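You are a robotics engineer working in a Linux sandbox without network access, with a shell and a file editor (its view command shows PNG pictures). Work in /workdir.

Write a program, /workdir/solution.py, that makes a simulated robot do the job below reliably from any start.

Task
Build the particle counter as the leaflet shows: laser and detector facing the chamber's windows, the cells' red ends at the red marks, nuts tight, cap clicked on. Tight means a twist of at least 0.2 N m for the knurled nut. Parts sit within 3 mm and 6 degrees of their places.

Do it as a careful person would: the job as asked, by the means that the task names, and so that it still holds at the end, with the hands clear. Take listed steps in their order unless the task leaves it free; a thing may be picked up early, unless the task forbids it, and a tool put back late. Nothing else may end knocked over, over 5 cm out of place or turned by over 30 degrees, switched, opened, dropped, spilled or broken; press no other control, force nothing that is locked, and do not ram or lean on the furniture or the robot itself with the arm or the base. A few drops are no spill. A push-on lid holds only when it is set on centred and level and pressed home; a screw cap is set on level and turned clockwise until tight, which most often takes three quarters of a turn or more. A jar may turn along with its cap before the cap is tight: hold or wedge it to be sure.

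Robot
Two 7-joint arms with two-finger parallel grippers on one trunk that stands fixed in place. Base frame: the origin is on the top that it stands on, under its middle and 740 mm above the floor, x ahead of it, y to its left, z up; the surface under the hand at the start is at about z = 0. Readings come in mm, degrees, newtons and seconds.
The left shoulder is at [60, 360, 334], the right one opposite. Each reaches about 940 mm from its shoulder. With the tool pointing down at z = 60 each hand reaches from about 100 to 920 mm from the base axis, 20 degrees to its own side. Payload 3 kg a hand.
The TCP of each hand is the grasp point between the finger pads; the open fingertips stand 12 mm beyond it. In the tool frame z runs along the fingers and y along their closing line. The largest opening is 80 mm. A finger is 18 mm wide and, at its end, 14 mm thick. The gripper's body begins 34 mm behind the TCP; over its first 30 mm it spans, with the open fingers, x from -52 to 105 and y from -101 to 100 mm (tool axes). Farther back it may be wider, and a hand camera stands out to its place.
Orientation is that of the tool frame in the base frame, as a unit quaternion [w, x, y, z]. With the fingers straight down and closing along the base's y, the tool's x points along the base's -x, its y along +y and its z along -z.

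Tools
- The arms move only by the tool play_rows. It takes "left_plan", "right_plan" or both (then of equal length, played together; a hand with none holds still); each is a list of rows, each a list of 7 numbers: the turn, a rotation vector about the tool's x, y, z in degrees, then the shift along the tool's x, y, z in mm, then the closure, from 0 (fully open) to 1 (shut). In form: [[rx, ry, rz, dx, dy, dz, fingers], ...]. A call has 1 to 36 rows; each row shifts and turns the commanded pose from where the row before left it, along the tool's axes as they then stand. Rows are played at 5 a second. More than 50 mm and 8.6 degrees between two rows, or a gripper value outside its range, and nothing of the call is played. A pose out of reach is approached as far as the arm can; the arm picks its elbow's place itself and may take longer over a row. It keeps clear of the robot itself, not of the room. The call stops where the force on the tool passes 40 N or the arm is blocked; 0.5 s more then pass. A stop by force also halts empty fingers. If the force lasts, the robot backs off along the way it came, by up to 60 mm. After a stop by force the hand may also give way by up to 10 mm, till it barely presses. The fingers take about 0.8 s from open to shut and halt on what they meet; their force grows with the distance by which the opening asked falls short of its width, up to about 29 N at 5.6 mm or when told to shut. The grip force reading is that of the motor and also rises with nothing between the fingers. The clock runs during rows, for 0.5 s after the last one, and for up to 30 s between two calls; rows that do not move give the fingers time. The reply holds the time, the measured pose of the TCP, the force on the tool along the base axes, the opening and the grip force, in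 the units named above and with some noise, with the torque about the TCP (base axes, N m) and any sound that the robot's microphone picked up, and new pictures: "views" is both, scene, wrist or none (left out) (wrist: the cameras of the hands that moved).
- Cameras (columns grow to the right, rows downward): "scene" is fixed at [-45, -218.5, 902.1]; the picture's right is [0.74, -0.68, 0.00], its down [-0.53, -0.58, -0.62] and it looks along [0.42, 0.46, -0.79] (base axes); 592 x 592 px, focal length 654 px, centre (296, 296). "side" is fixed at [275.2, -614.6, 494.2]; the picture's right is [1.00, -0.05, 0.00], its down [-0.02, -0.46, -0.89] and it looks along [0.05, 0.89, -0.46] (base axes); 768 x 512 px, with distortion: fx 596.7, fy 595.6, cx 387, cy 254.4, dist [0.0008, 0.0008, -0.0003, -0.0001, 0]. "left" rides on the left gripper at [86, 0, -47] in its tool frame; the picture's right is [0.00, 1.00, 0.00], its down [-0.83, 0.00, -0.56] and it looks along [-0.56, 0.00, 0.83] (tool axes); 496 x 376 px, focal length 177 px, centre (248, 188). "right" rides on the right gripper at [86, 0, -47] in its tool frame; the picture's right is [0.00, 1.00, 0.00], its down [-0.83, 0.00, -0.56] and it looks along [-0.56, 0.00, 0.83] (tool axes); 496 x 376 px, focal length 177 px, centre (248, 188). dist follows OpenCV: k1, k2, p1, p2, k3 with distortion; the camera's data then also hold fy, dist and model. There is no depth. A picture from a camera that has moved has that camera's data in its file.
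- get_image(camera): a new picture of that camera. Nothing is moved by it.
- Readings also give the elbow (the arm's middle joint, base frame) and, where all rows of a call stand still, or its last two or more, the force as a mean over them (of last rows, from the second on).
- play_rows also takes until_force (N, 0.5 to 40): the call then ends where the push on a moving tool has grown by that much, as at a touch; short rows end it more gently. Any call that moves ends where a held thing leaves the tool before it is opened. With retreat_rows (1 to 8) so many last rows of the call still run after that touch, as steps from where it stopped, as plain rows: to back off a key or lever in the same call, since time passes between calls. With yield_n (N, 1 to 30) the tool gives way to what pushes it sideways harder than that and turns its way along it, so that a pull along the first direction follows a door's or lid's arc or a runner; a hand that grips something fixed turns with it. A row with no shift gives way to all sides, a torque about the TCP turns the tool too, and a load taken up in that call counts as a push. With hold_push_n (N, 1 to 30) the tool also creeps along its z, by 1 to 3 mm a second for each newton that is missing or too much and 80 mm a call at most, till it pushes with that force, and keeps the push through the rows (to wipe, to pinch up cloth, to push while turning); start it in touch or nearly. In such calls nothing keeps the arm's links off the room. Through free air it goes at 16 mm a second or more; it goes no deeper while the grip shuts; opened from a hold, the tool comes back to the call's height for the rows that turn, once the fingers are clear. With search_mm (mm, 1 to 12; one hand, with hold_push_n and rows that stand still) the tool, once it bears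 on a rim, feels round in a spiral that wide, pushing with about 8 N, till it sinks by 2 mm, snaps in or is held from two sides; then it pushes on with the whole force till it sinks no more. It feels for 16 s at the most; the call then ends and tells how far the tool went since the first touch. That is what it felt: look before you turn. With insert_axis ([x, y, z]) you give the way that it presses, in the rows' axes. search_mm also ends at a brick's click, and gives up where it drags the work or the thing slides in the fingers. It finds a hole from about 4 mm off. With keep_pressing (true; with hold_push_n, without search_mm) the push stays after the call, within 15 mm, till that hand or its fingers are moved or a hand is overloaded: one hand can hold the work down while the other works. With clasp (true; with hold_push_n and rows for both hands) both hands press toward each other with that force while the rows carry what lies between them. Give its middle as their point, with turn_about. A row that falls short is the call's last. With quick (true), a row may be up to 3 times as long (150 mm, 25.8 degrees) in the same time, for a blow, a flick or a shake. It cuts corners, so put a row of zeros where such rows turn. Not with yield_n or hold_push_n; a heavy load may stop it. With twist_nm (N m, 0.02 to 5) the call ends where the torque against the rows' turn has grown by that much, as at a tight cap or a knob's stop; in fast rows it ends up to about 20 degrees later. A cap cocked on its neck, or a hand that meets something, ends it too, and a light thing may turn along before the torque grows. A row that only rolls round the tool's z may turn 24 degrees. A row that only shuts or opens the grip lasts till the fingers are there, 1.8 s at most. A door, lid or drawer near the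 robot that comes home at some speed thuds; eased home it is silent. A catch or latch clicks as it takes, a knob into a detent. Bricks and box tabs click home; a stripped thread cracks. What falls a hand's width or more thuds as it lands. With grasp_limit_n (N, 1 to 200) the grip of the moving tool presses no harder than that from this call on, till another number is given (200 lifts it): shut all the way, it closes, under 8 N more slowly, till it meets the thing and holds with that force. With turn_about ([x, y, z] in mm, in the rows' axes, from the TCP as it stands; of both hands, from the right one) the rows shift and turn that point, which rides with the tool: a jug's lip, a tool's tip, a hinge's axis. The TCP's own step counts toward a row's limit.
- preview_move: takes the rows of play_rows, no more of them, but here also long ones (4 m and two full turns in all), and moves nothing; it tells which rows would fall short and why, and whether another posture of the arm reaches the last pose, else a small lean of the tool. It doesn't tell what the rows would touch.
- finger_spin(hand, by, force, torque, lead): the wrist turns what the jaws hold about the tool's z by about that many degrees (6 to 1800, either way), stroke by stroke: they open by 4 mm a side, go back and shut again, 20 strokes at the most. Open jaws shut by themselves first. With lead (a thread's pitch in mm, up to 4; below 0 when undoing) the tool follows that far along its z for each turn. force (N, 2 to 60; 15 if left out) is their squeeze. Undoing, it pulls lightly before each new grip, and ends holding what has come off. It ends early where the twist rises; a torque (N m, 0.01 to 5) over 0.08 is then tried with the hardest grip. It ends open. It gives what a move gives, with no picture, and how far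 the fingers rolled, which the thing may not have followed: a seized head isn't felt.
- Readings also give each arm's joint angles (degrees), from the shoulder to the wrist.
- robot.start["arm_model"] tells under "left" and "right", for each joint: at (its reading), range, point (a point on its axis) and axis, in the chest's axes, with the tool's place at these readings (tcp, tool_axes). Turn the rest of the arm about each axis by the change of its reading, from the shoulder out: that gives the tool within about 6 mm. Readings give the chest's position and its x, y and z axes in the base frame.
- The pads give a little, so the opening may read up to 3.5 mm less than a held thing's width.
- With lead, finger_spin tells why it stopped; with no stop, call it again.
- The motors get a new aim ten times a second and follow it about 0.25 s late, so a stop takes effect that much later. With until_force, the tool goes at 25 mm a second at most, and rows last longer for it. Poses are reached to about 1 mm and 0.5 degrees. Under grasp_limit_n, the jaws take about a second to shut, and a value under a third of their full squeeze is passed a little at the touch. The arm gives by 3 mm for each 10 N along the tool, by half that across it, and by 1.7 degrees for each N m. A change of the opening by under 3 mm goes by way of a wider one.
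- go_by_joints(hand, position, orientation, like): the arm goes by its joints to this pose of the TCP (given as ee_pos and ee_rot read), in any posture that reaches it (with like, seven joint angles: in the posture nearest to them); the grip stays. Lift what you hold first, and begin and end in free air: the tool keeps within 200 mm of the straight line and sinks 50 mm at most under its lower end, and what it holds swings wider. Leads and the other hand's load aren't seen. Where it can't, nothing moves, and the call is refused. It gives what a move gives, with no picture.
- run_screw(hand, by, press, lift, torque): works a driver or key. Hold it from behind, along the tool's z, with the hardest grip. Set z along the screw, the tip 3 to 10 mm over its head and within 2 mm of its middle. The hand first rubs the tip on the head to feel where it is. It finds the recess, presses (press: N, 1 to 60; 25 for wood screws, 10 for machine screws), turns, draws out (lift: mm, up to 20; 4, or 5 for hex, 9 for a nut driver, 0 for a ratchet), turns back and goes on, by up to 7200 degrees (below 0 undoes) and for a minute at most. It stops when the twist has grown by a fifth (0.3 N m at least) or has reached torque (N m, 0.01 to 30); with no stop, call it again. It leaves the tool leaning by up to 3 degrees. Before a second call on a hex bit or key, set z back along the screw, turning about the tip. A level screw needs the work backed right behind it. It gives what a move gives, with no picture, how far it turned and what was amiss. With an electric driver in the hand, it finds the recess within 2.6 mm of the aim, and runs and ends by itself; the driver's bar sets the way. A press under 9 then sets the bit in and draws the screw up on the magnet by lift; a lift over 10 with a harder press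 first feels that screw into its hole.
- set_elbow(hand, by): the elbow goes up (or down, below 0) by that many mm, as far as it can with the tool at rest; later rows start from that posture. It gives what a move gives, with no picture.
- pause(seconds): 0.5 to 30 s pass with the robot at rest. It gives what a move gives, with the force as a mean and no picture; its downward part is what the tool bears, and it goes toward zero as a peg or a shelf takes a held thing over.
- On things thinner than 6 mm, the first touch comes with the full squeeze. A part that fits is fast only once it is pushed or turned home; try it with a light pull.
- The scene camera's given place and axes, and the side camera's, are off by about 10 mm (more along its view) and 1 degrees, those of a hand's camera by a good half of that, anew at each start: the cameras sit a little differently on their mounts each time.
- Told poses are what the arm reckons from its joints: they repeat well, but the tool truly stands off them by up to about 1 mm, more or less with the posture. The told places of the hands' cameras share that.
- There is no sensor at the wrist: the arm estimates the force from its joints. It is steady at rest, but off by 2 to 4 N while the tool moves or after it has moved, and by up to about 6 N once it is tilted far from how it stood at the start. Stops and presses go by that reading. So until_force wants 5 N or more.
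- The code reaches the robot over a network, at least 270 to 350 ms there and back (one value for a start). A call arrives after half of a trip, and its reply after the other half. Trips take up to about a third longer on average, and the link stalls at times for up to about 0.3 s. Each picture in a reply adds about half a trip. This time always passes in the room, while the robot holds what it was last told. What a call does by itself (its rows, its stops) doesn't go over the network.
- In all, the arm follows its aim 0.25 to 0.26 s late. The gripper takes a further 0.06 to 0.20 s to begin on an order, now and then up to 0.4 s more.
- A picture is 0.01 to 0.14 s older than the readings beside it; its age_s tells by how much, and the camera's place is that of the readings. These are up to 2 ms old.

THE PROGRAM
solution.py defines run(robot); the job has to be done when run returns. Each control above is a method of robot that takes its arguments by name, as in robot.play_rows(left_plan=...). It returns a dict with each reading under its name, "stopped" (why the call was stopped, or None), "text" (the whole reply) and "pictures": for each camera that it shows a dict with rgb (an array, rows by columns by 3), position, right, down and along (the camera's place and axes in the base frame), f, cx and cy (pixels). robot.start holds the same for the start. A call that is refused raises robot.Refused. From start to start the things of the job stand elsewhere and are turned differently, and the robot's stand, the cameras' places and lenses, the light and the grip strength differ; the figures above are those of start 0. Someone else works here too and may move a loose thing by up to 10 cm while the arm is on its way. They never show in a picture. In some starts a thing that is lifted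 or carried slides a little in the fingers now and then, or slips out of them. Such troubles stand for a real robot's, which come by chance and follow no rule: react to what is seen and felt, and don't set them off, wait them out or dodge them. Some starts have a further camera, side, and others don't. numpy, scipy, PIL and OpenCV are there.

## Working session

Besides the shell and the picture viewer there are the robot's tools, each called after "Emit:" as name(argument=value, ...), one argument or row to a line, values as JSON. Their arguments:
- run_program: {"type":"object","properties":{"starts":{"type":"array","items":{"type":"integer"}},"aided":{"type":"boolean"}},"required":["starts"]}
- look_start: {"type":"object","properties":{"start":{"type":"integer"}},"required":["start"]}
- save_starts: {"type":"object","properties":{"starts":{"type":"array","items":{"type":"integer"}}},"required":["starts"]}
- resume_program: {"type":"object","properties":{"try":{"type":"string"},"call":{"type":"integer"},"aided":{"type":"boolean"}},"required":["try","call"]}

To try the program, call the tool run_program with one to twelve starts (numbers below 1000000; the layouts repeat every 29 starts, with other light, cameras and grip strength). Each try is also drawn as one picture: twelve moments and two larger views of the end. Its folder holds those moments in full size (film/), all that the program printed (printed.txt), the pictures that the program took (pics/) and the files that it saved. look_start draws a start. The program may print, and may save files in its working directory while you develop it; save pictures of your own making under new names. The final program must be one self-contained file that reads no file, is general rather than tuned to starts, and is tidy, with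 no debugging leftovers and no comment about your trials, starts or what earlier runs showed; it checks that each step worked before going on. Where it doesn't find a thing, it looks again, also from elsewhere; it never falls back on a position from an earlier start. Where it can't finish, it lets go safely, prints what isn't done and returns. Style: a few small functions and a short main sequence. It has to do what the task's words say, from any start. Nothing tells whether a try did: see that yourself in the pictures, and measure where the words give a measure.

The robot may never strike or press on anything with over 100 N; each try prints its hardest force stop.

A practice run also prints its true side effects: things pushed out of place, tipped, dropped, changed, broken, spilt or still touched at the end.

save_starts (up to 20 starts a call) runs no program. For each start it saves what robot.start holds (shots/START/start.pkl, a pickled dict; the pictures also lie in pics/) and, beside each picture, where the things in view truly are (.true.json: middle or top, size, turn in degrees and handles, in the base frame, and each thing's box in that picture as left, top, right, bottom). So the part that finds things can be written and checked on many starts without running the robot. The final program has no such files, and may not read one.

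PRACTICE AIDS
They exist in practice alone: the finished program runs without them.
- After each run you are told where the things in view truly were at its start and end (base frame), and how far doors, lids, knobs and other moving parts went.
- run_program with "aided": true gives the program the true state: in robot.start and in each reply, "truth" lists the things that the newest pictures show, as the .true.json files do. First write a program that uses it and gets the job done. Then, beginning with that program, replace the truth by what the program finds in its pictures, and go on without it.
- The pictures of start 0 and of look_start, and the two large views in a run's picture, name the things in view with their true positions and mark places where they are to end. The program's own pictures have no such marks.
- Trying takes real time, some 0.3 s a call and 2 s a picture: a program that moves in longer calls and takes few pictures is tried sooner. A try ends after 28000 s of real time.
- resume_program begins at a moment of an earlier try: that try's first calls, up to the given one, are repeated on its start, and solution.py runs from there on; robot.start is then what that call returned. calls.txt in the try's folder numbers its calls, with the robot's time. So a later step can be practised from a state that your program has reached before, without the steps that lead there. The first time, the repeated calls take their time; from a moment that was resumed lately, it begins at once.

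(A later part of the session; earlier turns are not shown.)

```bash
cd /workdir && cat src/f0_grip.py src/i_nuts.py src/k_run.py; cat dev/off.py dev/t27.py dev/logger.py; nproc; free -g
```

```text
# ---------------------------------------------------------------- grips
# Pairs of faces that the pads can hold: their middle, the part's axis that runs from one to the other,
# their distance, and their half extents across that axis.

FACES = {
    "chamber": [((0, 0, 23), axis, 44 + 2 * (axis == Z), 21, 21) for axis in (X, Y, Z)],
    "laser": [((0, 0, 18), X, 25.6, 17, 17), ((0, -4.1, 24), Y, 43.8, 5, 5), ((0, 0, 18), Z, 36, 12, 17)],
    **{name: [((0, 0, 32), X, 34, 4, 10), ((0, 0, 21), Z, 42, 17, 4)] for name in RACK_PLACES},
    "sleeve": [((0, 0, 17.1), Y, 26, 0, 5.6), ((0, 0, 11.4), Z, 22.8, 6, 6)],
    "jet": [((0, 0, 19.4), Y, 15.6, 0, 5.9), ((0, 0, 20), Z, 40, 2, 2)],
    "cap": [((0, 0, 7), Y, 13.8, 0, 7)],
    "cell": [((0, 0, 9), X, 17.8, 12, 0), ((0, 0, 9), Y, 64, 5, 5)],
    "spacer": [((0, 0, 7), Y, 14.8, 0, 7)],
    "capsule": [((0, 0, 30), Y, 24.3, 0, 13), ((0, 0, 27.5), Z, 55, 2, 2)],
    "pump": [((0, 0, 13), X, 43.7, 11, 13), ((0, 0, 13), Y, 23.7, 16, 13), ((9.2, 0, 22), Z, 43.8, 8, 8)],
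    "board": [((9, 0, 6.6), Y, 33.8, 10.7, 5.1)],
    "nut": [((0, 0, 10), Y, 26.7, 0, 4), ((0, 0, 7), Z, 14.1, 6, 6)],
}

Grip = collections.namedtuple("Grip", "cost pose width")
Stop = collections.namedtuple("Stop", "cost pose opening joints")
Plan = collections.namedtuple("Plan", "cost arm grip start end")


def grips_on(middle, axis, width, *extents):
    """Grips on a pair of faces from all round: the best for each depth, as far as the pads still hold."""
    frame = shift(*middle) @ (turn(Z, 90), np.eye(4), turn(X, 90))[axis]
    points = np.array([(u, 0, z) for u, z in itertools.product(*(np.linspace(-e, e, 11) for e in extents))])
    offsets = np.array([[shift(aside, 0, -back) for aside in (0, -3, 3, -6, 6)] for back in np.arange(0, 33, 1.5)])
    poses = (turn(Y, np.add.outer([0, 90, 180, 270], [0, 15, 25, 35, 45, 55, 65, 75]).ravel()) @ DOWN)[:, None, None] @ offsets
    u, _, z = np.moveaxis((points - poses[..., None, :3, 3]) @ poses[..., :3, :3], -1, 0)
    held = (ndtr(8.5 - np.abs(u)) * ndtr(9 - np.abs(z - 2.5))).mean(-1)
    costs = 6 * (1 - held / held.max()) ** 2 + 0.05 * np.arange(5) + 0.002 * np.abs(offsets[..., Z, 3] + 12)
    useful = (held > 0.2 * held.max()) & (costs <= costs.min(-1, keepdims=True) + np.ptp(extents) * 0.1 * (np.arange(5) > 2))
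    return [Grip(cost, frame @ pose, width) for cost, pose in zip(costs[useful], poses[useful])]


@functools.lru_cache(None)
def grips(kind):
    """The ways to hold a part, as tool poses in its frame."""
    shape, found = SHAPES[kind], []
    for face in FACES[kind]:
        turned = inv(shift(*face[0])) @ shape.symmetries @ shift(*face[0])
        flips = HALF[:1 if (turned[:, face[1], face[1]] < -0.99).any() else 2]
        found += [grip._replace(pose=grip.pose @ flip) for grip in grips_on(*face) for flip in flips]
    return [grip for grip in found
            if box_distance(hand_boxes(grip.width + 3), apply(inv(grip.pose), shape.edge_points).T).min() > 0.8]


def variants(shape, pose):
    """The poses that look like this one; a round part is first rolled about its axis till its x is level."""
    if len(shape.symmetries) <= 2:
        return pose @ shape.symmetries
    rolled = pose @ shape.symmetries[:360]
    return rolled[np.argmin(np.abs(rolled[:, Z, X]) - 0.02 * rolled[:, X, X])] @ shape.symmetries[::15]


def slant(poses):
    """How awkwardly tool poses lean."""
    usable = (poses[..., Z, Z] < -0.36) & (np.abs(poses[..., Z, Y]) < 0.3)
    return np.where(usable, (1 + poses[..., Z, Z]) * 9 + 12 * poses[..., Z, Y] ** 2, np.inf)


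def stops(room, poses, width, most, limit):
    """The tool poses at which the hand has room to come down and work its fingers, the cheapest first."""
    found, boxes = [], hand_boxes(width + 5, width)
    for cost, pose in zip(slant(poses), poses):
        if cost < limit:
            gaps = room.hand_gaps(shift(z=-1.2) @ pose, boxes)
            if gaps.min() > 0.3:
                cost += max(1 - gaps.min() / 7, 0) ** 2 * 3
                found.append(Stop(cost, pose, min(width + np.clip(2.5 + gaps[:6].min(), 5, most), 80), None))
    return sorted(found, key=lambda stop: stop.cost)


def best_stop(room, options, limit):
    """The cheapest stop, counting the arm's posture over it and at it."""
    best = Stop(limit, None, None, None)
    for stop in options:
        if stop.cost < best.cost:
            strain, joints = room.working_posture(stop.pose)
            if stop.cost + strain < best.cost:
                best = stop._replace(cost=stop.cost + strain, joints=joints)
    return best


def all_variants(kind, poses):
    return np.vstack([variants(SHAPES[kind], pose) for pose in poses])


def best_plan(rooms, kind, start, goals, limit=25):
    """The arm, the grip and the tool poses that bring a part from its start to one of the goals."""
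    starts, ends = all_variants(kind, [start]), all_variants(kind, goals)
    here, there = rooms[0].around(start), rooms[0].around(goals[0])
    ranked = [(grip.cost + slant(starts @ grip.pose).min() + slant(ends @ grip.pose).min(), grip) for grip in grips(kind)]
    best, enough = Plan(limit, None, None, None, None), limit
    for least, grip in sorted(ranked, key=lambda entry: entry[0]):
        if least > enough:
            break
        last = stops(there, ends @ grip.pose, grip.width, 12, best.cost - grip.cost)
        first = last and stops(here, starts @ grip.pose, grip.width, 20, best.cost - grip.cost - last[0].cost)
        for room in rooms if first else []:
            begin = best_stop(room, first, best.cost - grip.cost - last[0].cost)
            if begin.joints is not None:
                end = best_stop(room, last, best.cost - grip.cost - begin.cost)
                if end.joints is not None:
                    best = Plan(grip.cost + begin.cost + end.cost, room.arm, grip, begin, end)
                    enough = min(enough, (least + best.cost - 0.5) / 2)
    return best if best.arm else None


# ---------------------------------------------------------------- nuts

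OPEN_ON_NUT, TIGHT = 33, 0.2


def turning_stops(room, seat):
    """(sweep, stop) for an upright hand on a nut: how far it has room to turn, about each heading."""
    poses = seat @ turn(Z, np.arange(0, 360, 2)) @ shift(z=13.5) @ DOWN
    clear = [room.hand_gap(pose, hand_boxes(OPEN_ON_NUT, 26)) > 1.5 for pose in poses]
    sweeps = np.minimum(4 * ndimage.distance_transform_edt(np.tile(clear, 3))[180:360] - 4, 66)
    return [(sweep, best_stop(room, [Stop(200 / sweep, pose, OPEN_ON_NUT, None)], 40))
            for sweep, pose in zip(sweeps, poses) if sweep >= 8]


def strokes(arm, centre, sweep, count, twist):
    """Turns the nut clockwise in strokes about the centre pose; tells whether it stood against that twist."""
    arm.open_to(OPEN_ON_NUT)
    arm.slide(centre @ turn(Z, -sweep / 2), 60)
    steps, opened = int(np.ceil(sweep / 22)), arm.closure
    rolls = [0, *[sweep / steps / 2] * 2 * steps, 0, 0, *[-sweep / steps] * steps, 0]
    closures = [1] * (2 * steps + 2) + [opened] * (steps + 2)
    rows = [[0, 0, float(roll), 0, 0, 0, closure] for roll, closure in zip(rolls, closures)]
    reply = arm.read(arm.robot.play_rows(**{arm.side + "_plan": rows * min(count, 36 // len(rows))}, twist_nm=twist))
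    arm.aim = arm.pose
    arm.open_to(OPEN_ON_NUT)
    log("strokes", count, twist, reply["stopped"], arm.force, step_of(inv(centre) @ arm.pose))
    return "torque" in (reply["stopped"] or "")


def thread_left(bench, name, view):
    """How far the nut still stands above the board."""
    others = bench.others(name)
    view.expect(others)
    nut = best_of(fitted([view], SHAPES["nut"], shift(z=-down) @ bench.seat(name), others, (0.4, 0.4, 4, 0, 0, 0))
                  for down in (0, THREAD / 2, THREAD))
    log(name, "thread", nut.score, nut.pose[Z, 3], view=view, thing=nut)
    if nut.score < 0.15:
        raise Lost(name)
    bench.things[name] = nut
    return nut.pose[Z, 3] - bench.seat(name)[Z, 3] + THREAD


def tighten(bench, name):
    """Runs the nut down till it stands against the twist asked for; tells whether it is then seen on the board."""
    options = [(stop.cost, sweep, stop, arm) for arm in bench.arms
               for sweep, stop in turning_stops(bench.room(arm, name).around(bench.seat(name)), bench.seat(name))
               if stop.joints is not None]
    if not options:
        raise Trouble("no hand has room to turn the %s" % name)
    _, sweep, stop, arm = min(options, key=lambda option: option[0])
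    log(name, "turn", arm.side, sweep, stop.cost, stop.pose[:2, X])
    hover(bench, arm, stop, hand_boxes(arm.opening))
    view = arm.picture(OPEN_ON_NUT)
    thread_left(bench, name, view)
    centre = as_seen(bench, view, stop.pose)
    if not arm.slide(centre, 25, until_force=10):
        raise NoWay("the hand does not get down to the %s" % name)
    tight = False
    for _ in range(32):
        if strokes(arm, centre, sweep, 5, TIGHT):
            for _ in range(2):
                strokes(arm, centre, min(sweep, 22), 1, 2 * TIGHT)
            tight = strokes(arm, centre, min(sweep, 22), 1, TIGHT)
            if tight:
                break
    arm.slide(shift(z=LIFT) @ centre, 60)
    return thread_left(bench, name, arm.picture()) < 2.5 and tight


# ---------------------------------------------------------------- the job

def run(robot):
    bench, undone = Bench(robot), list(SEATS)
    try:
        bench.survey()
        for name in SEATS:
            persist(bench, clear_away, name)
        for name in SEATS:
            persist(bench, install, name)
            if kind_of(name) == "nut":
                persist(bench, tighten, name)
            undone.remove(name)
    except (Trouble, robot.Refused) as trouble:
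        print("Not done: %s (%s)." % (", ".join(undone), trouble))
    with contextlib.suppress(Trouble, robot.Refused):
        let_go(bench)
        for arm in bench.arms:
            bench.park(arm)
exec(open('/workdir/dev/lib.py').read())
import json
for f in sorted(glob.glob('/workdir/src/[f-k]*.py')): exec(compile(open(f).read(),f,'exec'),globals())
class FakeRobot:
    def __init__(s,start): s.start=start
def offline(n):
    """Bench and views of a recorded survey"""
    F=pickle.load(open(f'/workdir/dev/{n}.pkl','rb')); b=Bench(FakeRobot(F['start'])); A={a.side:a for a in b.arms}; V=[]
    for d in F['D']:
        a=A[d['side']]; a.pose=d['pose']; a.opening=d['opening']; v=View(a,d['pic']); v.name=d['name']; v.raw=d['pic']['rgb']; V.append(v)
    b.plate.pose,_=find_plate(V[:2]); first=True
    for a in b.arms[::-1]:
        W=[v for v in V if v.arm is a and v.name[:3]=='cal']; a.align(W); pose=calibrate(a,W,b.plate.pose)
        if first: b.plate.pose=shift(*pose[:2,3])@turn(Z,step_of(pose)[5]); first=False
        a.shift_frame(b.plate.pose[:3,3]-pose[:3,3]); a.joints=PARKED
    b.things.update(plate=b.plate,neighbour=Thing(NEXT_KIT,b.plate.pose))
    b.things['leaflet']=find_leaflet(V[:2],b.plate,b.others())
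    return b,V,F['start']['truth']
def mosaic(V,y0,z=8,s=1.0):
    x,y=np.meshgrid(np.arange(680,-20,-s),np.arange(y0+600,y0-600,-s),indexing='ij'); P=np.stack([x,y,0*x+z],-1); best=np.full(x.shape,1e9); im=np.zeros(x.shape+(3,),'u1')
    for v in V:
        px=v.pixels(P); c,r=np.moveaxis(np.int32(px.clip(0,v.size-1)+.5),-1,0); d=norm(P-v.pose[:3,3]); q=d*(d/v.pose[2,3])**2
        ok=v.inside(px)&(v.tops[r,c]<900)&(q<best); im[ok]=sample(v.raw,px)[ok]; best[ok]=q[ok]
    return im
def with_things(n):
    b,V,tr=offline(n)
    for k,p in pickle.load(open(f'/workdir/dev/{n}_things.pkl','rb')).items():
        if k not in b.things: b.things[k]=Thing(RACK if k=='rack' else shape_of(k),p)
    return b,V,tr
class LogArm:
    told_offset=np.zeros(3); correction=np.eye(4); pose=None
def logged_old(run):
    o=[]
    for e in pickle.load(open(f'/workdir/runs/{run}/log.pkl','rb')):
        a=LogArm(); a.mount=e['mount']; a.opening=e['opening']; P=e['pose']
        v=View(a,dict(rgb=e['rgb'],f=176.6,cx=248,cy=188,position=P[:3,3],right=P[:3,0],down=P[:3,1],along=P[:3,2])); v.raw=e['rgb']; v.name=' '.join(e['line'].split('[')[0].split())
        sh=dict(rack=RACK,leaflet=LEAFLET,neighbour=NEXT_KIT,plate=PLATE,post=POST,left=ARM_FOOT,right=ARM_FOOT)
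        v.things={k:Thing(sh.get(k) or shape_of(k),p) for k,p in e['things'].items()}; v.part=e['name']
        v.thing=None if e['thing'] is None else Thing(v.things[e['name']].shape,e['thing']); v.others=[t for k,t in v.things.items() if k!=e['name']]; o.append(v)
    return o
FIXED=dict(rack=RACK,leaflet=LEAFLET,neighbour=NEXT_KIT,plate=PLATE,post=POST,left=ARM_FOOT,right=ARM_FOOT)
def all_views(run):
    o=[]
    for e in pickle.load(open(f'/workdir/runs/{run}/views.pkl','rb')):
        a=LogArm(); a.mount=e['mount']; a.opening=e['opening']; P=e['pose']; rgb=cv2.imdecode(e['png'],1)
        v=View(a,dict(rgb=rgb,f=e['f'],cx=248,cy=188,position=P[:3,3],right=P[:3,0],down=P[:3,1],along=P[:3,2])); v.raw=rgb; v.t=e['t']; v.name='%.0f'%v.t; o.append(v)
    return o
def logged(run):
    o=[]; A=all_views(run)
    for e in pickle.load(open(f'/workdir/runs/{run}/log.pkl','rb')):
        v=copy.copy(A[e['view']]); v.name=' '.join(e['line'].split('[')[0].split())
        v.things={k:Thing(FIXED.get(k) or shape_of(k),p) for k,p in e['things'].items()}; v.part=e['name']
        v.thing=None if e['thing'] is None else Thing(v.things[e['name']].shape,e['thing']); v.others=[t for k,t in v.things.items() if k!=e['name']]; o.append(v)
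    return o
def show(V,n=5,size=300,mm=None,gain=1.2): out([over(v,[v.thing],mm or v.thing.shape.radius*2.2+25,size,gain,v.others) for v in V],n)
def state(run,name,start):
    st=pickle.load(open(f'/workdir/shots/{start%29}/start.pkl','rb')); b=Bench(FakeRobot(st)); S=pickle.load(open(f'/workdir/runs/{run}/{name}.pkl','rb'))
    sh=dict(rack=RACK,leaflet=LEAFLET,neighbour=NEXT_KIT); b.plate.pose=S['things']['plate']; b.things['plate']=b.plate
    for k,p in S['things'].items():
        if k not in b.things: b.things[k]=Thing(sh.get(k) or shape_of(k),p)
    for a in b.arms: a.joints=PARKED
    return b
def pic_views(run,start,last):
    """survey views of an old run, from its pics folder"""
    S=pickle.load(open(f'/workdir/runs/{run}/survey.pkl','rb')); o=[]
    for f in sorted(glob.glob(f'/workdir/runs/{run}/pics/*.json')):
        k,side=f.split('/')[-1][:-5].split('_')
        if side not in('left','right') or not 0<int(k)<=last: continue
        d=S['arms'][side=='right']; a=LogArm(); a.told_offset=d['told_offset']; a.correction=d['correction']; a.mount=d['told_mount']@d['correction']; a.opening=80
        p=json.load(open(f)); p['rgb']=cv2.imread(f[:-4]+'png')[...,::-1].copy(); v=View(a,p); v.raw=p['rgb']; v.name=k+side[0]; o.append(v)
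    return o
def truth_of(start):
    tr={}
    for f in glob.glob(f'/workdir/shots/{start%29}/**/*.true.json',recursive=True):
        j=json.load(open(f)); j=j if isinstance(j,list) else j.get('things')
        for t in j: tr[t['name'],tuple(t['centre'])]=t
    return list(tr.values())
def dataset(key):
    D=pickle.load(open(f'/workdir/dev/D/{key}.pkl','rb')); V=[]
    for k,e in enumerate(D['views']):
        a=LogArm(); a.mount=e['mount']; a.opening=e['opening']; P=e['pose']; rgb=cv2.imdecode(e['png'],1)
        v=View(a,dict(rgb=rgb,f=e['f'],cx=248,cy=188,position=P[:3,3],right=P[:3,0],down=P[:3,1],along=P[:3,2])); v.raw=rgb; v.name=f'{key}:{k}'; V.append(v)
    b=Bench(FakeRobot(pickle.load(open(f"/workdir/shots/{D['start']%29}/start.pkl",'rb')))); b.plate.pose=D['plate']
    b.things.update(plate=b.plate,neighbour=Thing(NEXT_KIT,b.plate.pose),leaflet=Thing(LEAFLET,D['leaflet']))
    for a in b.arms: a.joints=PARKED
    return b,V[:D['n']],truth_of(D['start']),{k:[V[i] for i in c] for k,c in D['close'].items()}
KEYS=[f.split('/')[-1][:-4] for f in sorted(glob.glob('/workdir/dev/D/*_*.pkl'))]
def golden(key):
    b,V,tr,close=dataset(key)
    for k,p in pickle.load(open(f'/workdir/dev/G/{key}.pkl','rb')).items():
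        if k not in b.things: b.things[k]=Thing(FIXED.get(k) or shape_of(k),p)
    return b,V,close
"""find_all on the data set; prints what is wrong or weak"""
exec(open('/workdir/dev/off.py').read())
def log(*a,**k): pass
from multiprocessing import Pool
def one(key):
    b,V,tr,close=dataset(key); t0=time.process_time(); b.find_all(V); txt=[]
    pickle.dump({k:(t.pose,t.score) for k,t in b.things.items()},open(f'/workdir/dev/F/{key}.pkl','wb'))
    for name in SEARCH_ORDER:
        th=b.things[name]; T=[t for t in tr if t['name']==TN.get(kind_of(name))]; s=f'{name[:4]}{name[-1] if name[-1] in "12" else ""} {th.score*100:.0f}'
        if T:
            t=min(T,key=lambda t:norm(th.middle-t['centre'])); e=norm(th.middle-t['centre']); tilt=np.degrees(np.arccos(np.clip(th.pose[2,2],-1,1)))
            a=0 if t['tilt'] or name[:4]=='cell' and abs(t['centre'][2]-9)>1 else th.shape.angle_between(th.pose,shift(*t['centre'])@turn(Z,t['yaw']+90))
            if e>3 or a>8 or (name[:4]!='cell' and name[:4]!='spac' and abs(tilt-t['tilt'])>10): txt.append(s+' !e%.0f a%.0f'%(e,a)); continue
        if th.score<0.35: txt.append(s)
    return f'{key} {time.process_time()-t0:.0f}s '+' | '.join(txt)
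if __name__=='__main__':
    with Pool(2) as p:
        for l in p.imap(one,[k for k in KEYS if len(sys.argv)<2 or k in sys.argv]): print(l,flush=True)
import re,pickle,time,traceback
np.set_printoptions(suppress=True,linewidth=200)
_LOG=[]; _T0=time.time()
def _fmt(a):
    if isinstance(a,(np.ndarray,list,tuple)) and len(a) and not isinstance(a[0],str): return '['+' '.join('%.1f'%x for x in np.ravel(a))+']'
    if isinstance(a,(float,np.floating)): return '%.2f'%a
    return re.sub(r'stopped in row \d+ \(\w+ hand\): ','',str(a)).replace('the force on the tool changed by as much as was asked','F')[:40].split(';')[0]
_BENCH=[]
def log(*a,view=None,thing=None):
    t=_BENCH[0].now() if _BENCH else 0
    line='%.0f '%t+' '.join(map(_fmt,a))
    with open('log.txt','a') as f: f.write(line+'\n')
    if view is not None: _LOG.append(dict(line=line,view=view.number,name=a[0],thing=None if thing is None else thing.pose,things={k:t.pose for k,t in _BENCH[0].things.items()}))
_vi=View.__init__
_VIEWS=[]
_TRUTH=[]
def _init(self,arm,picture):
    _vi(self,arm,picture); self.number=len(_VIEWS); _TRUTH.append(arm.reply.get('truth'))
    _VIEWS.append(dict(png=cv2.imencode('.png',np.uint8(picture['rgb']))[1],told=self.told,arm=arm,opening=self.opening,f=self.focal,t=arm.reply['t'],side=arm.side))
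View.__init__=_init
Bench.now=lambda self:max(a.reply['t'] for a in self.arms)
_bi=Bench.__init__
def _binit(self,robot): _bi(self,robot); _BENCH[:]=[self]
Bench.__init__=_binit
def save_state(b,name):
    pickle.dump(dict(things={k:t.pose for k,t in b.things.items()},arms=[dict(offset=a.offset,told_offset=a.told_offset,told_mount=a.told_mount,correction=a.correction,closure=a.closure) for a in b.arms]),open(name,'wb'))
def load_state(b,name):
    S=pickle.load(open(name,'rb')); sh=dict(rack=RACK,leaflet=LEAFLET,neighbour=NEXT_KIT); b.plate.pose=S['things']['plate']; b.things['plate']=b.plate
    for k,p in S['things'].items():
        if k not in b.things: b.things[k]=Thing(sh.get(k) or shape_of(k),p)
    for a,d in zip(b.arms,S['arms']): a.__dict__.update(d); a.read(a.robot.start); a.aim=a.pose
def finish():
    pickle.dump([dict(v,arm=None,pose=shift(*v['arm'].told_offset)@v['told']@v['arm'].correction,mount=v['arm'].mount) for v in _VIEWS],open('views.pkl','wb'))
    pickle.dump(_LOG,open('log.pkl','wb')); print('real %.0f s, cpu %.0f s'%(time.time()-_T0,time.process_time()))

_sw=Arm.swing
def _swing(self,joints,pose):
    j0=self.joints; res='ok'
    try: _sw(self,joints,pose)
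    except self.robot.Refused as e: res='refused '+str(e)[:40].replace(' ','_'); raise
    except Trouble: res='stopped'; log('STOPPED',self.side,j0.round(),joints.round(),self.joints.round()); heard(self); raise
    finally:
        with open('swings.txt','a') as f: f.write(' '.join([self.side]+['%.1f'%x for x in np.r_[j0,joints,self.joints]]+[res])+'\n')
Arm.swing=_swing
def resumed(robot,path):
    robot.start['pictures']={h:robot.get_image(camera=h)['pictures'][h] for h in('left','right')}
    b=Bench(robot); load_state(b,'/workdir/runs/'+path+'.pkl'); return b
def heard(arm):
    extra=[l for l in arm.reply['text'].split('\n') if not l.startswith(('t:','left_','right_','chest','left joints allow','right joints allow')) and 'changed by as much' not in l]
    with open('log.txt','a') as f:
        for l in extra:
            if l.strip(): f.write('      > '+l[:260]+'\n')
    return ''

_fa=Bench.find_all
def _find_all(self,views): _fa(self,views); save_state(self,'found.pkl'); log('found',len(views))
Bench.find_all=_find_all
_ps=persist
def persist(b,step,name):
    _ps(b,step,name)
    if step is not clear_away: b.arms[0].robot.pause(seconds=0.5); save_state(b,name.replace(' ','')+('t' if step is tighten else '')+'.pkl'); log(name,'DONE',step.__name__)
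_sv=Bench.survey
def _survey(self): _sv(self); save_state(self,'survey.pkl'); log('surveyed')
Bench.survey=_survey
_run=run
def run(robot):
    try: _run(robot)
    except Exception: traceback.print_exc(-3)
    finally: finish()
def go_on(robot,path,names):
    b=resumed(robot,path)
    try:
        for name in names:
            persist(b,install,name)
            if kind_of(name)=='nut': persist(b,tighten,name)
    except Exception: traceback.print_exc(-3)
    finally: finish()
2
               total        used        free      shared  buff/cache   available
Mem:               3           0           3           0           0           3
Swap:              0           0           0
```

```bash
cd /workdir && cat dev/lib.py dev/t30.py dev/gold.py; cat v/t27.txt; ls dev/D
```

```text
import os; os.environ["OMP_NUM_THREADS"]=os.environ["OPENBLAS_NUM_THREADS"]="1"
import pickle,sys,time,glob
import numpy as np
np.set_printoptions(suppress=True,linewidth=170,precision=2)
for f in sorted(glob.glob('/workdir/src/*.py')):
    if f.split('/')[-1][0] in 'abcde': exec(compile(open(f).read(),f,'exec'),globals())
def grid(ims,n):
    h=max(i.shape[0] for i in ims); w=max(i.shape[1] for i in ims)
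    ims=[np.pad(i,((0,h-i.shape[0]),(0,w-i.shape[1]),(0,0))) for i in ims]
    while len(ims)%n: ims.append(ims[0]*0)
    return np.vstack([np.hstack(ims[k:k+n]) for k in range(0,len(ims),n)])
def out(ims,n,name='s'): cv2.imwrite(f'/workdir/v/{name}.png',grid(ims,n)[...,::-1])
class FakeArm:
    def __init__(s,side):
        s.side=side; s.pose=None; s.told_offset=np.zeros(3); s.correction=np.eye(4); s.opening=80
    @property
    def mount(s): return s.told_mount@s.correction
def load(name):
    """views of a data file, with fake arms"""
    F=pickle.load(open(f'/workdir/dev/{name}.pkl','rb')); arms={h:FakeArm(h) for h in('left','right')}; V=[]
    if 'D' in F: D=F['D']
    else:
        D=[]
        for n,s in F.items():
            w,x,y,z=s['rot']; T=shift(*s['pos']); T[:3,:3]=Rotation.from_quat([x,y,z,w]).as_matrix(); D.append(dict(pic=s['pic'],side=s['h'],pose=T,opening=s['w'],name=n))
    for h,a in arms.items():
        W=[d for d in D if d['side']==h]
        A=np.vstack([np.c_[camera_pose(d['pic'])[:3,:3],np.eye(3)] for d in W]); b=np.concatenate([d['pose'][:3,3]-d['pic']['position'] for d in W])
        a.bias=np.linalg.lstsq(A,b,rcond=None)[0][3:]; a.told_offset=a.bias.copy()
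        a.told_mount=motion(np.mean([step_of(inv(d['pose'])@shift(*a.bias)@camera_pose(d['pic'])) for d in W],0))
    for d in D:
        a=arms[d['side']]; a.opening=d['opening']; v=View(a,d['pic']); v.name=d['name']; v.raw=d['pic']['rgb']; V.append(v)
    return V,arms,F.get('start')
def draw(v,things,others=(),f=3,box=None,matches=False,gain=1,size=None):
    im=cv2.resize(np.clip(v.raw*float(gain),0,255).astype('u1'),None,fx=f,fy=f,interpolation=cv2.INTER_CUBIC); P=[]
    for t in things:
        rest=[o for o in (*things,*others) if o is not t]
        pts,pix,nor,ch=v.outline(t,rest); P.append(pix)
        for p in pix: cv2.circle(im,tuple(((p+.5)*f*16-8).round().astype(int)),8,(0,255,0),-1,cv2.LINE_AA,4)
        if matches:
            _,_,tg,tr=v.match(t,rest,2)
            for p in tg[tr>.3]: cv2.circle(im,tuple(((p+.5)*f*16-8).round().astype(int)),8,(255,0,255),-1,cv2.LINE_AA,4)
    if box:
        c=v.pixels(things[0].middle); c=((c+.5)*f).astype(int); h=int(box*f/2)
        im=np.pad(im,((h,h),(h,h),(0,0))); c=np.clip(c,0,np.array(im.shape[1::-1])-2*h); im=im[c[1]:c[1]+2*h,c[0]:c[0]+2*h]
    im=np.ascontiguousarray(im[::-1,::-1])
    if size: im=cv2.resize(im,(size,size),interpolation=cv2.INTER_AREA)
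    cv2.putText(im,getattr(v,'name',''),(3,14),0,.45,(255,255,0),1); return im
_cache={}
def data(n):
    if n not in _cache:
        V,arms,st=load(n); C=pickle.load(open('/workdir/dev/cal.pkl','rb'))[n]; T0=shift(*C['left'][0][:2,3])
        for h,a in arms.items(): a.correction=C[h][1]; a.told_offset=a.bias+T0[:3,3]-C[h][0][:3,3]
        st=st or pickle.load(open(f'/workdir/shots/{n[1:]}/start.pkl','rb'))
        tr=st.get('truth')
        if tr is None:
            import json; tr={}
            for f in glob.glob(f'/workdir/shots/{n[1:]}/**/*.true.json',recursive=True):
                j=json.load(open(f)); j=j if isinstance(j,list) else j.get('things')
                for t in j: tr[t['name'],tuple(t['centre'])]=t
            tr=list(tr.values())
        _cache[n]=V,T0,tr
    return _cache[n]
def crop(v,c,mm,size=300,gain=1):
    d=norm(np.array(c)-v.pose[:3,3]); cam=v.pose.copy(); z=unit(np.array(c)-cam[:3,3]); x=unit(np.cross(z,[0,0,1.])); y=np.cross(z,x)
    g=(np.arange(size)+.5-size/2)*mm/size; Pp=np.array(c)+g[None,:,None]*x+g[:,None,None]*y
    im=cv2.remap(np.ascontiguousarray(v.raw),np.float32(v.pixels(Pp)),None,cv2.INTER_CUBIC); im=np.clip(im*float(gain),0,255).astype('u1')
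    cv2.putText(im,f'{v.name} {d:.0f}',(3,14),0,.45,(255,255,0),1); return im,(np.array(c),x,y,mm/size)
def nearest(V,c,n,pad=15):
    W=[v for v in V if v.inside(v.pixels(np.array(c,float)),pad) and v.cast([],v.pixels(np.array([c],float)))[1][0]<0]
    return sorted(W,key=lambda v:norm(np.array(c)-v.pose[:3,3]))[:n]
def over(v,things,mm,size=300,gain=1,others=()):
    c=things[0].middle; im,(c,x,y,s)=crop(v,c,mm,size,gain); z=np.cross(x,y)
    for t in things:
        pts=apply(t.pose,v.outline(t,[o for o in (*things,*others) if o is not t])[0])-v.pose[:3,3]; pts=pts*(((c-v.pose[:3,3])@z)/(pts@z))[:,None]+v.pose[:3,3]-c
        for p in np.c_[pts@x,pts@y]/s+size/2-.5: cv2.circle(im,tuple((p*16).round().astype(int)),6,(0,255,0),-1,cv2.LINE_AA,4)
    return im
TN={'chamber':'scattering chamber','laser':'laser module','sleeve':'sheath sleeve','jet':'sample jet','capsule':'exhaust capsule','pump':'air pump','cell':'battery cell','spacer':'spacer sleeve',
 'white lens':'shaping lens','red lens':'aperture plate','blue lens':'focusing lens','green lens':'detector plate','purple lens':'collecting lens','yellow lens':'beam stop'}
def true_things(tr):
    o=[]
    for n,m in TN.items():
        for t in tr:
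            if t['name']==m and not t['tilt']: th=Thing(SHAPES[n],shift(*t['centre'])@turn(Z,t['yaw']+90)@shift(*-SHAPES[n].middle)); th.name=n; o.append(th)
    return o
cv2.setNumThreads(1)
exec(open('/workdir/dev/off.py').read())
R=pickle.load(open('/workdir/dev/tints.pkl','rb')); G={}
for n,c,*t in R: G.setdefault((c,n),[]).append(t)
for (c,n),t in sorted(G.items()):
    if c==ANY or len(t)<150: continue
    t=np.float32(t); S=np.array([strangeness(t,k) for k in range(ANY)]); s=S[c]; q=np.percentile(t,(10,50,90),0).T
    print('%-7s%-12s'%(COLOUR_NAMES[c],n),' '.join('[%.2f %.2f %.2f]'%tuple(x) for x in q),'s %.1f %.1f'%tuple(np.percentile(s,(50,85))),'-best %.1f %.1f'%tuple(np.percentile(s-S.min(0),(50,85))),'wood- %.1f %.1f'%tuple(np.percentile(S[WOOD]-s,(15,50))))
exec(open('/workdir/dev/off.py').read())
def log(*a,**k): pass
from multiprocessing import Pool
def edge(V,th,others): support(closest(V,th.middle),th,others); return th.support[1]
def one(key):
    b,V,tr,close=dataset(key); F=[pickle.load(open(f,'rb')) for f in glob.glob(f'/workdir/dev/F/{key[:2]}_*.pkl')]; txt=[]
    for r in glob.glob('/workdir/runs/0[12]*/survey.pkl'):
        if int(r.split('start')[1].split('/')[0])%29==int(key[:2]): F.append({k:(p,0) for k,p in pickle.load(open(r,'rb'))['things'].items()})
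    if os.path.exists(f'/workdir/dev/E{int(key[:2])}_things.pkl'): F.append({k:(p,0) for k,p in pickle.load(open(f'/workdir/dev/E{int(key[:2])}_things.pkl','rb')).items()})
    for v in V: v.expect(b.others())
    for name in SEARCH_ORDER:
        sh=shape_of(name); C=[f[k][0] for f in F for k in f if kind_of(k)==kind_of(name)]
        T=[t for t in tr if t['name']==TN.get(kind_of(name))]
        if T:
            C=[p for p in C if any(norm(apply(p,sh.middle)-t['centre'])<4 and (name[:4]=='cell' or abs(np.degrees(np.arccos(np.clip(p[2,2],-1,1)))-t['tilt'])<5) for t in T)]
            C+=[shift(*t['centre'])@turn(Z,t['yaw']+90)@shift(*-sh.middle) for t in T if not t['tilt'] and name[:4]!='cell']
        C=[p for p in C if not(name[-1]=='2' and norm(apply(p,sh.middle)-b.things[name[:-1]+'1'].middle)<12)]
        U=[]
        for p in C:
            if all(norm(p[:3,3]-u[:3,3])>3 or sh.angle_between(p,u)>10 for u in U): U.append(p)
        R=[fitted(closest(V,apply(p,sh.middle)),sh,p,b.others(),(2,2,0,0,0,4)) for p in U]
        if not R: txt.append(name+' NONE'); continue
        th=max(R,key=lambda t:t.support[1]+.2*t.support[0]); b.things[name]=th
        if name=='rack': th.shape=RACK; b.things.update({l:Thing(SHAPES[l],th.pose@pl) for l,pl in RACK_PLACES.items()})
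        if th.support[1]<.25 or th.support[0]<0: txt.append('%s %.0f %.0f'%(name,100*th.support[0],100*th.support[1]))
    pickle.dump({k:t.pose for k,t in b.things.items()},open(f'/workdir/dev/G/{key}.pkl','wb'))
    return key+' '+' | '.join(txt)
with Pool(2) as p:
    for l in p.imap(one,KEYS): print(l,flush=True)
00_29 37s tray 18 | jet 34
01_1 37s cham 31 | jet 26
01_30 36s stan 22 | tray 16 | spac2 66 !e2 a11 | jet 31 !e191 a90
01_59 37s cham 23 | jet 16 !e377 a90
02_2 40s stan 25 | caps 31
02_31 40s caps 32 | jet 34
03_3 43s stan 30
03_32 43s jet 32
04_33 41s stan 23 | tray 19 | jet 32
05_34 42s jet 26
05_5 38s jet 31
06_35 37s slee 32 | stan 25
06_6 39s boar 14
07_36 39s slee 32 | jet 28
07_7 39s slee 26 | spac1 63 !e1 a13 | jet 9 !e488 a104
08_8 41s stan 28
09_9 41s 
10_10 41s cham -25 !e525 a16
11_11 38s jet 28
12_12 40s slee 33 | spac1 72 !e1 a9 | jet 32
13_13 40s nut 1 33
14_14 41s boar 3 | slee 27 | jet 29
15_44 40s slee 21 | tray 18 | spac1 68 !e2 a10 | jet 36 !e282 a96
16_16 39s jet 32
17_17 39s caps 33
18_18 38s 
19_48 38s tray 21 | jet 35 !e456 a90
20_49 39s caps 31 | jet 33
21_21 39s pump 27 !e5 a15 | slee 35 | caps 35 | spac2 62 !e3 a23
22_22 38s jet 27
23_23 40s pump 41 !e7 a180 | tray 17 | jet 35
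24_53 38s spac1 66 !e2 a13 | jet 33
25_25 38s tray 18 | jet 35
26_55 39s jet 34
27_27 40s nut 2 23 | caps 29 | jet 32
28_28 40s slee 25 | jet 34
00_29.pkl
01_1.pkl
01_30.pkl
01_59.pkl
02_2.pkl
02_31.pkl
03_3.pkl
03_32.pkl
04_33.pkl
05_34.pkl
05_5.pkl
06_35.pkl
06_6.pkl
07_36.pkl
07_7.pkl
08_8.pkl
09_9.pkl
10_10.pkl
11_11.pkl
12_12.pkl
13_13.pkl
14_14.pkl
15_44.pkl
16_16.pkl
17_17.pkl
18_18.pkl
19_48.pkl
20_49.pkl
21_21.pkl
22_22.pkl
23_23.pkl
24_53.pkl
25_25.pkl
26_55.pkl
27_27.pkl
28_28.pkl
```

```bash
cd /workdir && cat dev/t29.py && python dev/t30.py
```

```text
exec(open('/workdir/dev/off.py').read())
from multiprocessing import Pool
def one(key):
    b,V,close=golden(key); R=[]
    for name in [*SEATS,'stand','tray','rack','plate']:
        if name not in b.things or (key,name) in(('04_33','stand'),('04_33','tray'),('14_14','board'),('15_44','tray'),('19_48','tray')): continue
        th=b.things[name]; others=b.others(name)
        for v in nearest(V,th.middle,5):
            pts=apply(th.pose,th.shape.skin[:200]); px=v.pixels(pts); depth,owner,col,nrm=v.cast([th,*others],px)
            k=(owner==0)&(depth>norm(pts-v.pose[:3,3])-1)&v.inside(px)
            for d in((1,0),(-1,0),(0,1),(0,-1)):
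                _,o2,c2,_=v.cast([th,*others],px+np.array(d)*.7); k&=(o2==0)&(c2==col)
            R+=[(kind_of(name),c,*t) for c,t in zip(col[k],sample(v.tints,px[k][None])[0] if k.any() else [])]
    rng=np.random.default_rng(0)
    for v in V[::2]:
        px=rng.random((400,2))*v.size; pts=v.rays(px); depth,owner,col,_=v.cast(b.others(),px); P=v.pose[:3,3]+pts*depth[:,None]
        k=(owner<0)&(P[:,0]>20)&(P[:,0]<640)&(abs(P[:,1]-b.plate.pose[1,3])<520); R+=[('table',WOOD,*t) for t in sample(v.tints,px[k][None])[0]] if k.any() else []
    return R
with Pool(2) as p: R=sum(p.map(one,KEYS),[])
pickle.dump(R,open('/workdir/dev/tints.pkl','wb'))
wood   board        [0.18 0.24 0.29] [0.06 0.09 0.14] [-0.13 -0.03 0.02] s 2.5 4.3 -best 0.0 1.0 wood- 0.0 0.0
wood   table        [0.28 0.35 0.41] [0.02 0.04 0.06] [-0.05 0.01 0.06] s -1.0 0.2 -best 0.0 0.0 wood- 0.0 0.0
grey   plate        [-0.04 -0.02 0.00] [-0.01 0.00 0.01] [-0.14 0.05 0.16] s -0.9 0.1 -best 0.0 0.0 wood- 8.1 9.0
white  capsule      [0.01 0.07 0.18] [-0.01 0.01 0.02] [-0.08 0.04 0.24] s -0.1 0.9 -best 0.3 1.0 wood- 3.6 7.0
white  rack         [0.02 0.05 0.11] [-0.01 0.01 0.02] [-0.19 -0.00 0.15] s -0.4 0.9 -best 0.0 0.5 wood- 5.7 7.2
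white  stand        [0.01 0.04 0.20] [-0.00 0.01 0.02] [-0.14 0.23 0.31] s 0.3 1.6 -best 0.5 1.1 wood- 2.3 7.2
white  tray         [0.01 0.03 0.07] [-0.01 0.00 0.01] [-0.05 0.13 0.23] s -0.4 0.1 -best 0.2 0.8 wood- 7.2 7.7
white  white lens   [0.02 0.06 0.12] [-0.01 0.01 0.02] [-0.17 0.03 0.26] s -0.1 0.7 -best 0.0 0.5 wood- 5.7 6.8
dark   board        [-0.25 -0.05 0.08] [0.06 0.16 0.42] [-0.85 -0.65 -0.34] s 8.5 14.1 -best 4.0 9.0 wood- -1.0 1.4
dark   chamber      [-0.02 0.28 0.43] [-0.03 0.02 0.06] [-0.66 -0.40 -0.16] s 1.8 3.6 -best 0.0 2.0 wood- 0.3 3.5
dark   green lens   [0.15 0.29 0.42] [0.00 0.04 0.09] [-0.59 -0.40 -0.20] s 2.0 3.5 -best 0.0 1.3 wood- -0.4 2.0
dark   laser        [0.05 0.26 0.53] [-0.02 0.02 0.10] [-0.65 -0.48 -0.26] s 1.5 3.5 -best 0.0 0.7 wood- 1.5 3.9
dark   nut          [0.61 1.03 1.29] [-0.69 -0.53 -0.22] [-0.96 -0.67 -0.33] s 17.6 19.2 -best 12.0 13.4 wood- -2.4 -2.0
dark   plate        [-0.08 -0.04 -0.00] [-0.03 -0.01 0.01] [-0.61 -0.38 -0.17] s 1.6 3.0 -best 0.0 1.3 wood- 5.8 7.4
dark   sleeve       [0.57 0.94 1.23] [0.03 0.21 0.34] [-0.85 -0.64 -0.17] s 8.7 11.1 -best 4.3 6.8 wood- -0.0 2.9
dark   spacer       [-0.00 0.22 0.45] [-0.03 0.01 0.05] [-0.72 -0.47 -0.27] s 1.5 2.8 -best 0.0 0.0 wood- 2.0 4.5
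red    cell         [0.50 0.75 0.89] [-0.42 -0.34 -0.19] [-0.34 -0.20 -0.08] s 2.0 3.0 -best 0.0 0.0 wood- 6.8 10.4
red    chamber      [0.29 0.53 0.70] [-0.36 -0.26 -0.15] [-0.17 -0.09 0.06] s 2.6 4.2 -best 0.0 0.0 wood- 3.0 7.1
red    nut          [0.54 0.78 0.91] [-0.43 -0.34 -0.19] [-0.48 -0.21 -0.08] s 2.1 3.7 -best 0.0 0.0 wood- 6.8 10.3
red    plate        [0.38 0.64 0.81] [-0.43 -0.35 -0.22] [-0.58 -0.43 -0.23] s 3.2 3.9 -best 0.0 0.0 wood- 6.1 9.0
red    red lens     [0.15 0.53 0.79] [-0.41 -0.25 -0.04] [-0.50 -0.23 -0.06] s 3.2 4.9 -best 0.0 0.8 wood- 0.8 7.0
orange cap          [0.69 0.96 1.25] [0.01 0.08 0.17] [-0.50 -0.33 -0.03] s 2.9 4.4 -best 0.0 0.0 wood- 5.8 8.8
gold   chamber      [0.21 0.28 0.32] [0.01 0.03 0.04] [-0.14 -0.02 0.07] s 5.0 5.5 -best 4.6 5.3 wood- -5.1 -4.2
gold   laser        [0.53 0.75 1.02] [0.11 0.20 0.29] [-0.34 -0.20 0.09] s 2.2 3.4 -best 0.0 0.5 wood- 2.5 7.3
gold   sleeve       [0.54 0.66 1.01] [0.14 0.19 0.27] [-0.33 -0.13 0.12] s 2.1 3.4 -best 0.0 0.3 wood- 2.7 5.8
yellow yellow lens  [0.23 0.57 0.92] [0.05 0.20 0.38] [-0.32 -0.12 0.07] s 2.7 4.2 -best 0.0 2.8 wood- -1.7 4.2
green  board        [-0.35 -0.20 0.11] [0.17 0.40 0.52] [-0.37 -0.30 -0.15] s 3.0 4.1 -best 0.0 0.0 wood- 5.3 10.9
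green  green lens   [-0.05 0.04 0.13] [0.07 0.24 0.46] [-0.55 -0.35 -0.10] s 3.6 4.5 -best 0.0 1.1 wood- 2.7 6.4
teal   capsule      [-0.52 -0.23 0.11] [0.07 0.18 0.31] [-0.65 -0.31 -0.08] s 3.9 6.4 -best 0.0 2.3 wood- 2.2 7.7
teal   cell         [-0.72 -0.54 -0.24] [0.18 0.31 0.41] [-0.30 -0.15 -0.06] s 1.8 2.9 -best 0.0 0.0 wood- 9.7 13.3
blue   blue lens    [-0.69 -0.35 -0.02] [-0.07 -0.04 0.00] [-0.45 -0.19 -0.02] s 2.9 4.3 -best 0.0 2.3 wood- 4.8 10.1
blue   pump         [-0.69 -0.43 -0.07] [-0.11 -0.08 -0.04] [-0.38 -0.26 -0.12] s 2.1 3.7 -best 0.0 0.3 wood- 6.6 11.5
purple purple lens  [-0.18 -0.10 0.02] [-0.42 -0.28 -0.06] [-0.40 -0.20 -0.01] s 1.9 3.5 -best 0.0 0.5 wood- 4.9 10.0
bore   jet          [-0.06 0.01 0.08] [-0.04 -0.01 0.02] [-0.64 -0.34 -0.00] s 2.1 4.2 -best 0.0 3.9 wood- 3.3 6.1
metal  board        [0.02 0.04 0.05] [0.01 0.06 0.07] [0.02 0.12 0.22] s 2.3 2.7 -best 1.3 1.6 wood- 4.5 5.0
metal  cell         [0.15 0.27 0.36] [0.01 0.03 0.06] [-0.24 -0.15 -0.06] s 1.9 3.1 -best 0.8 2.8 wood- -2.8 -0.5
metal  jet          [-0.02 0.05 0.30] [-0.02 -0.00 0.03] [-0.14 -0.02 0.14] s 0.4 1.5 -best 0.6 1.6 wood- 0.5 6.7
metal  plate        [-0.04 0.01 0.09] [-0.02 -0.00 0.01] [-0.23 -0.05 0.19] s 0.4 1.9 -best 0.7 1.4 wood- 6.0 7.2
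metal  pump         [-0.14 0.03 0.15] [-0.08 -0.02 0.01] [-0.14 -0.03 0.19] s 1.1 3.4 -best 0.7 1.6 wood- 4.5 6.3
```

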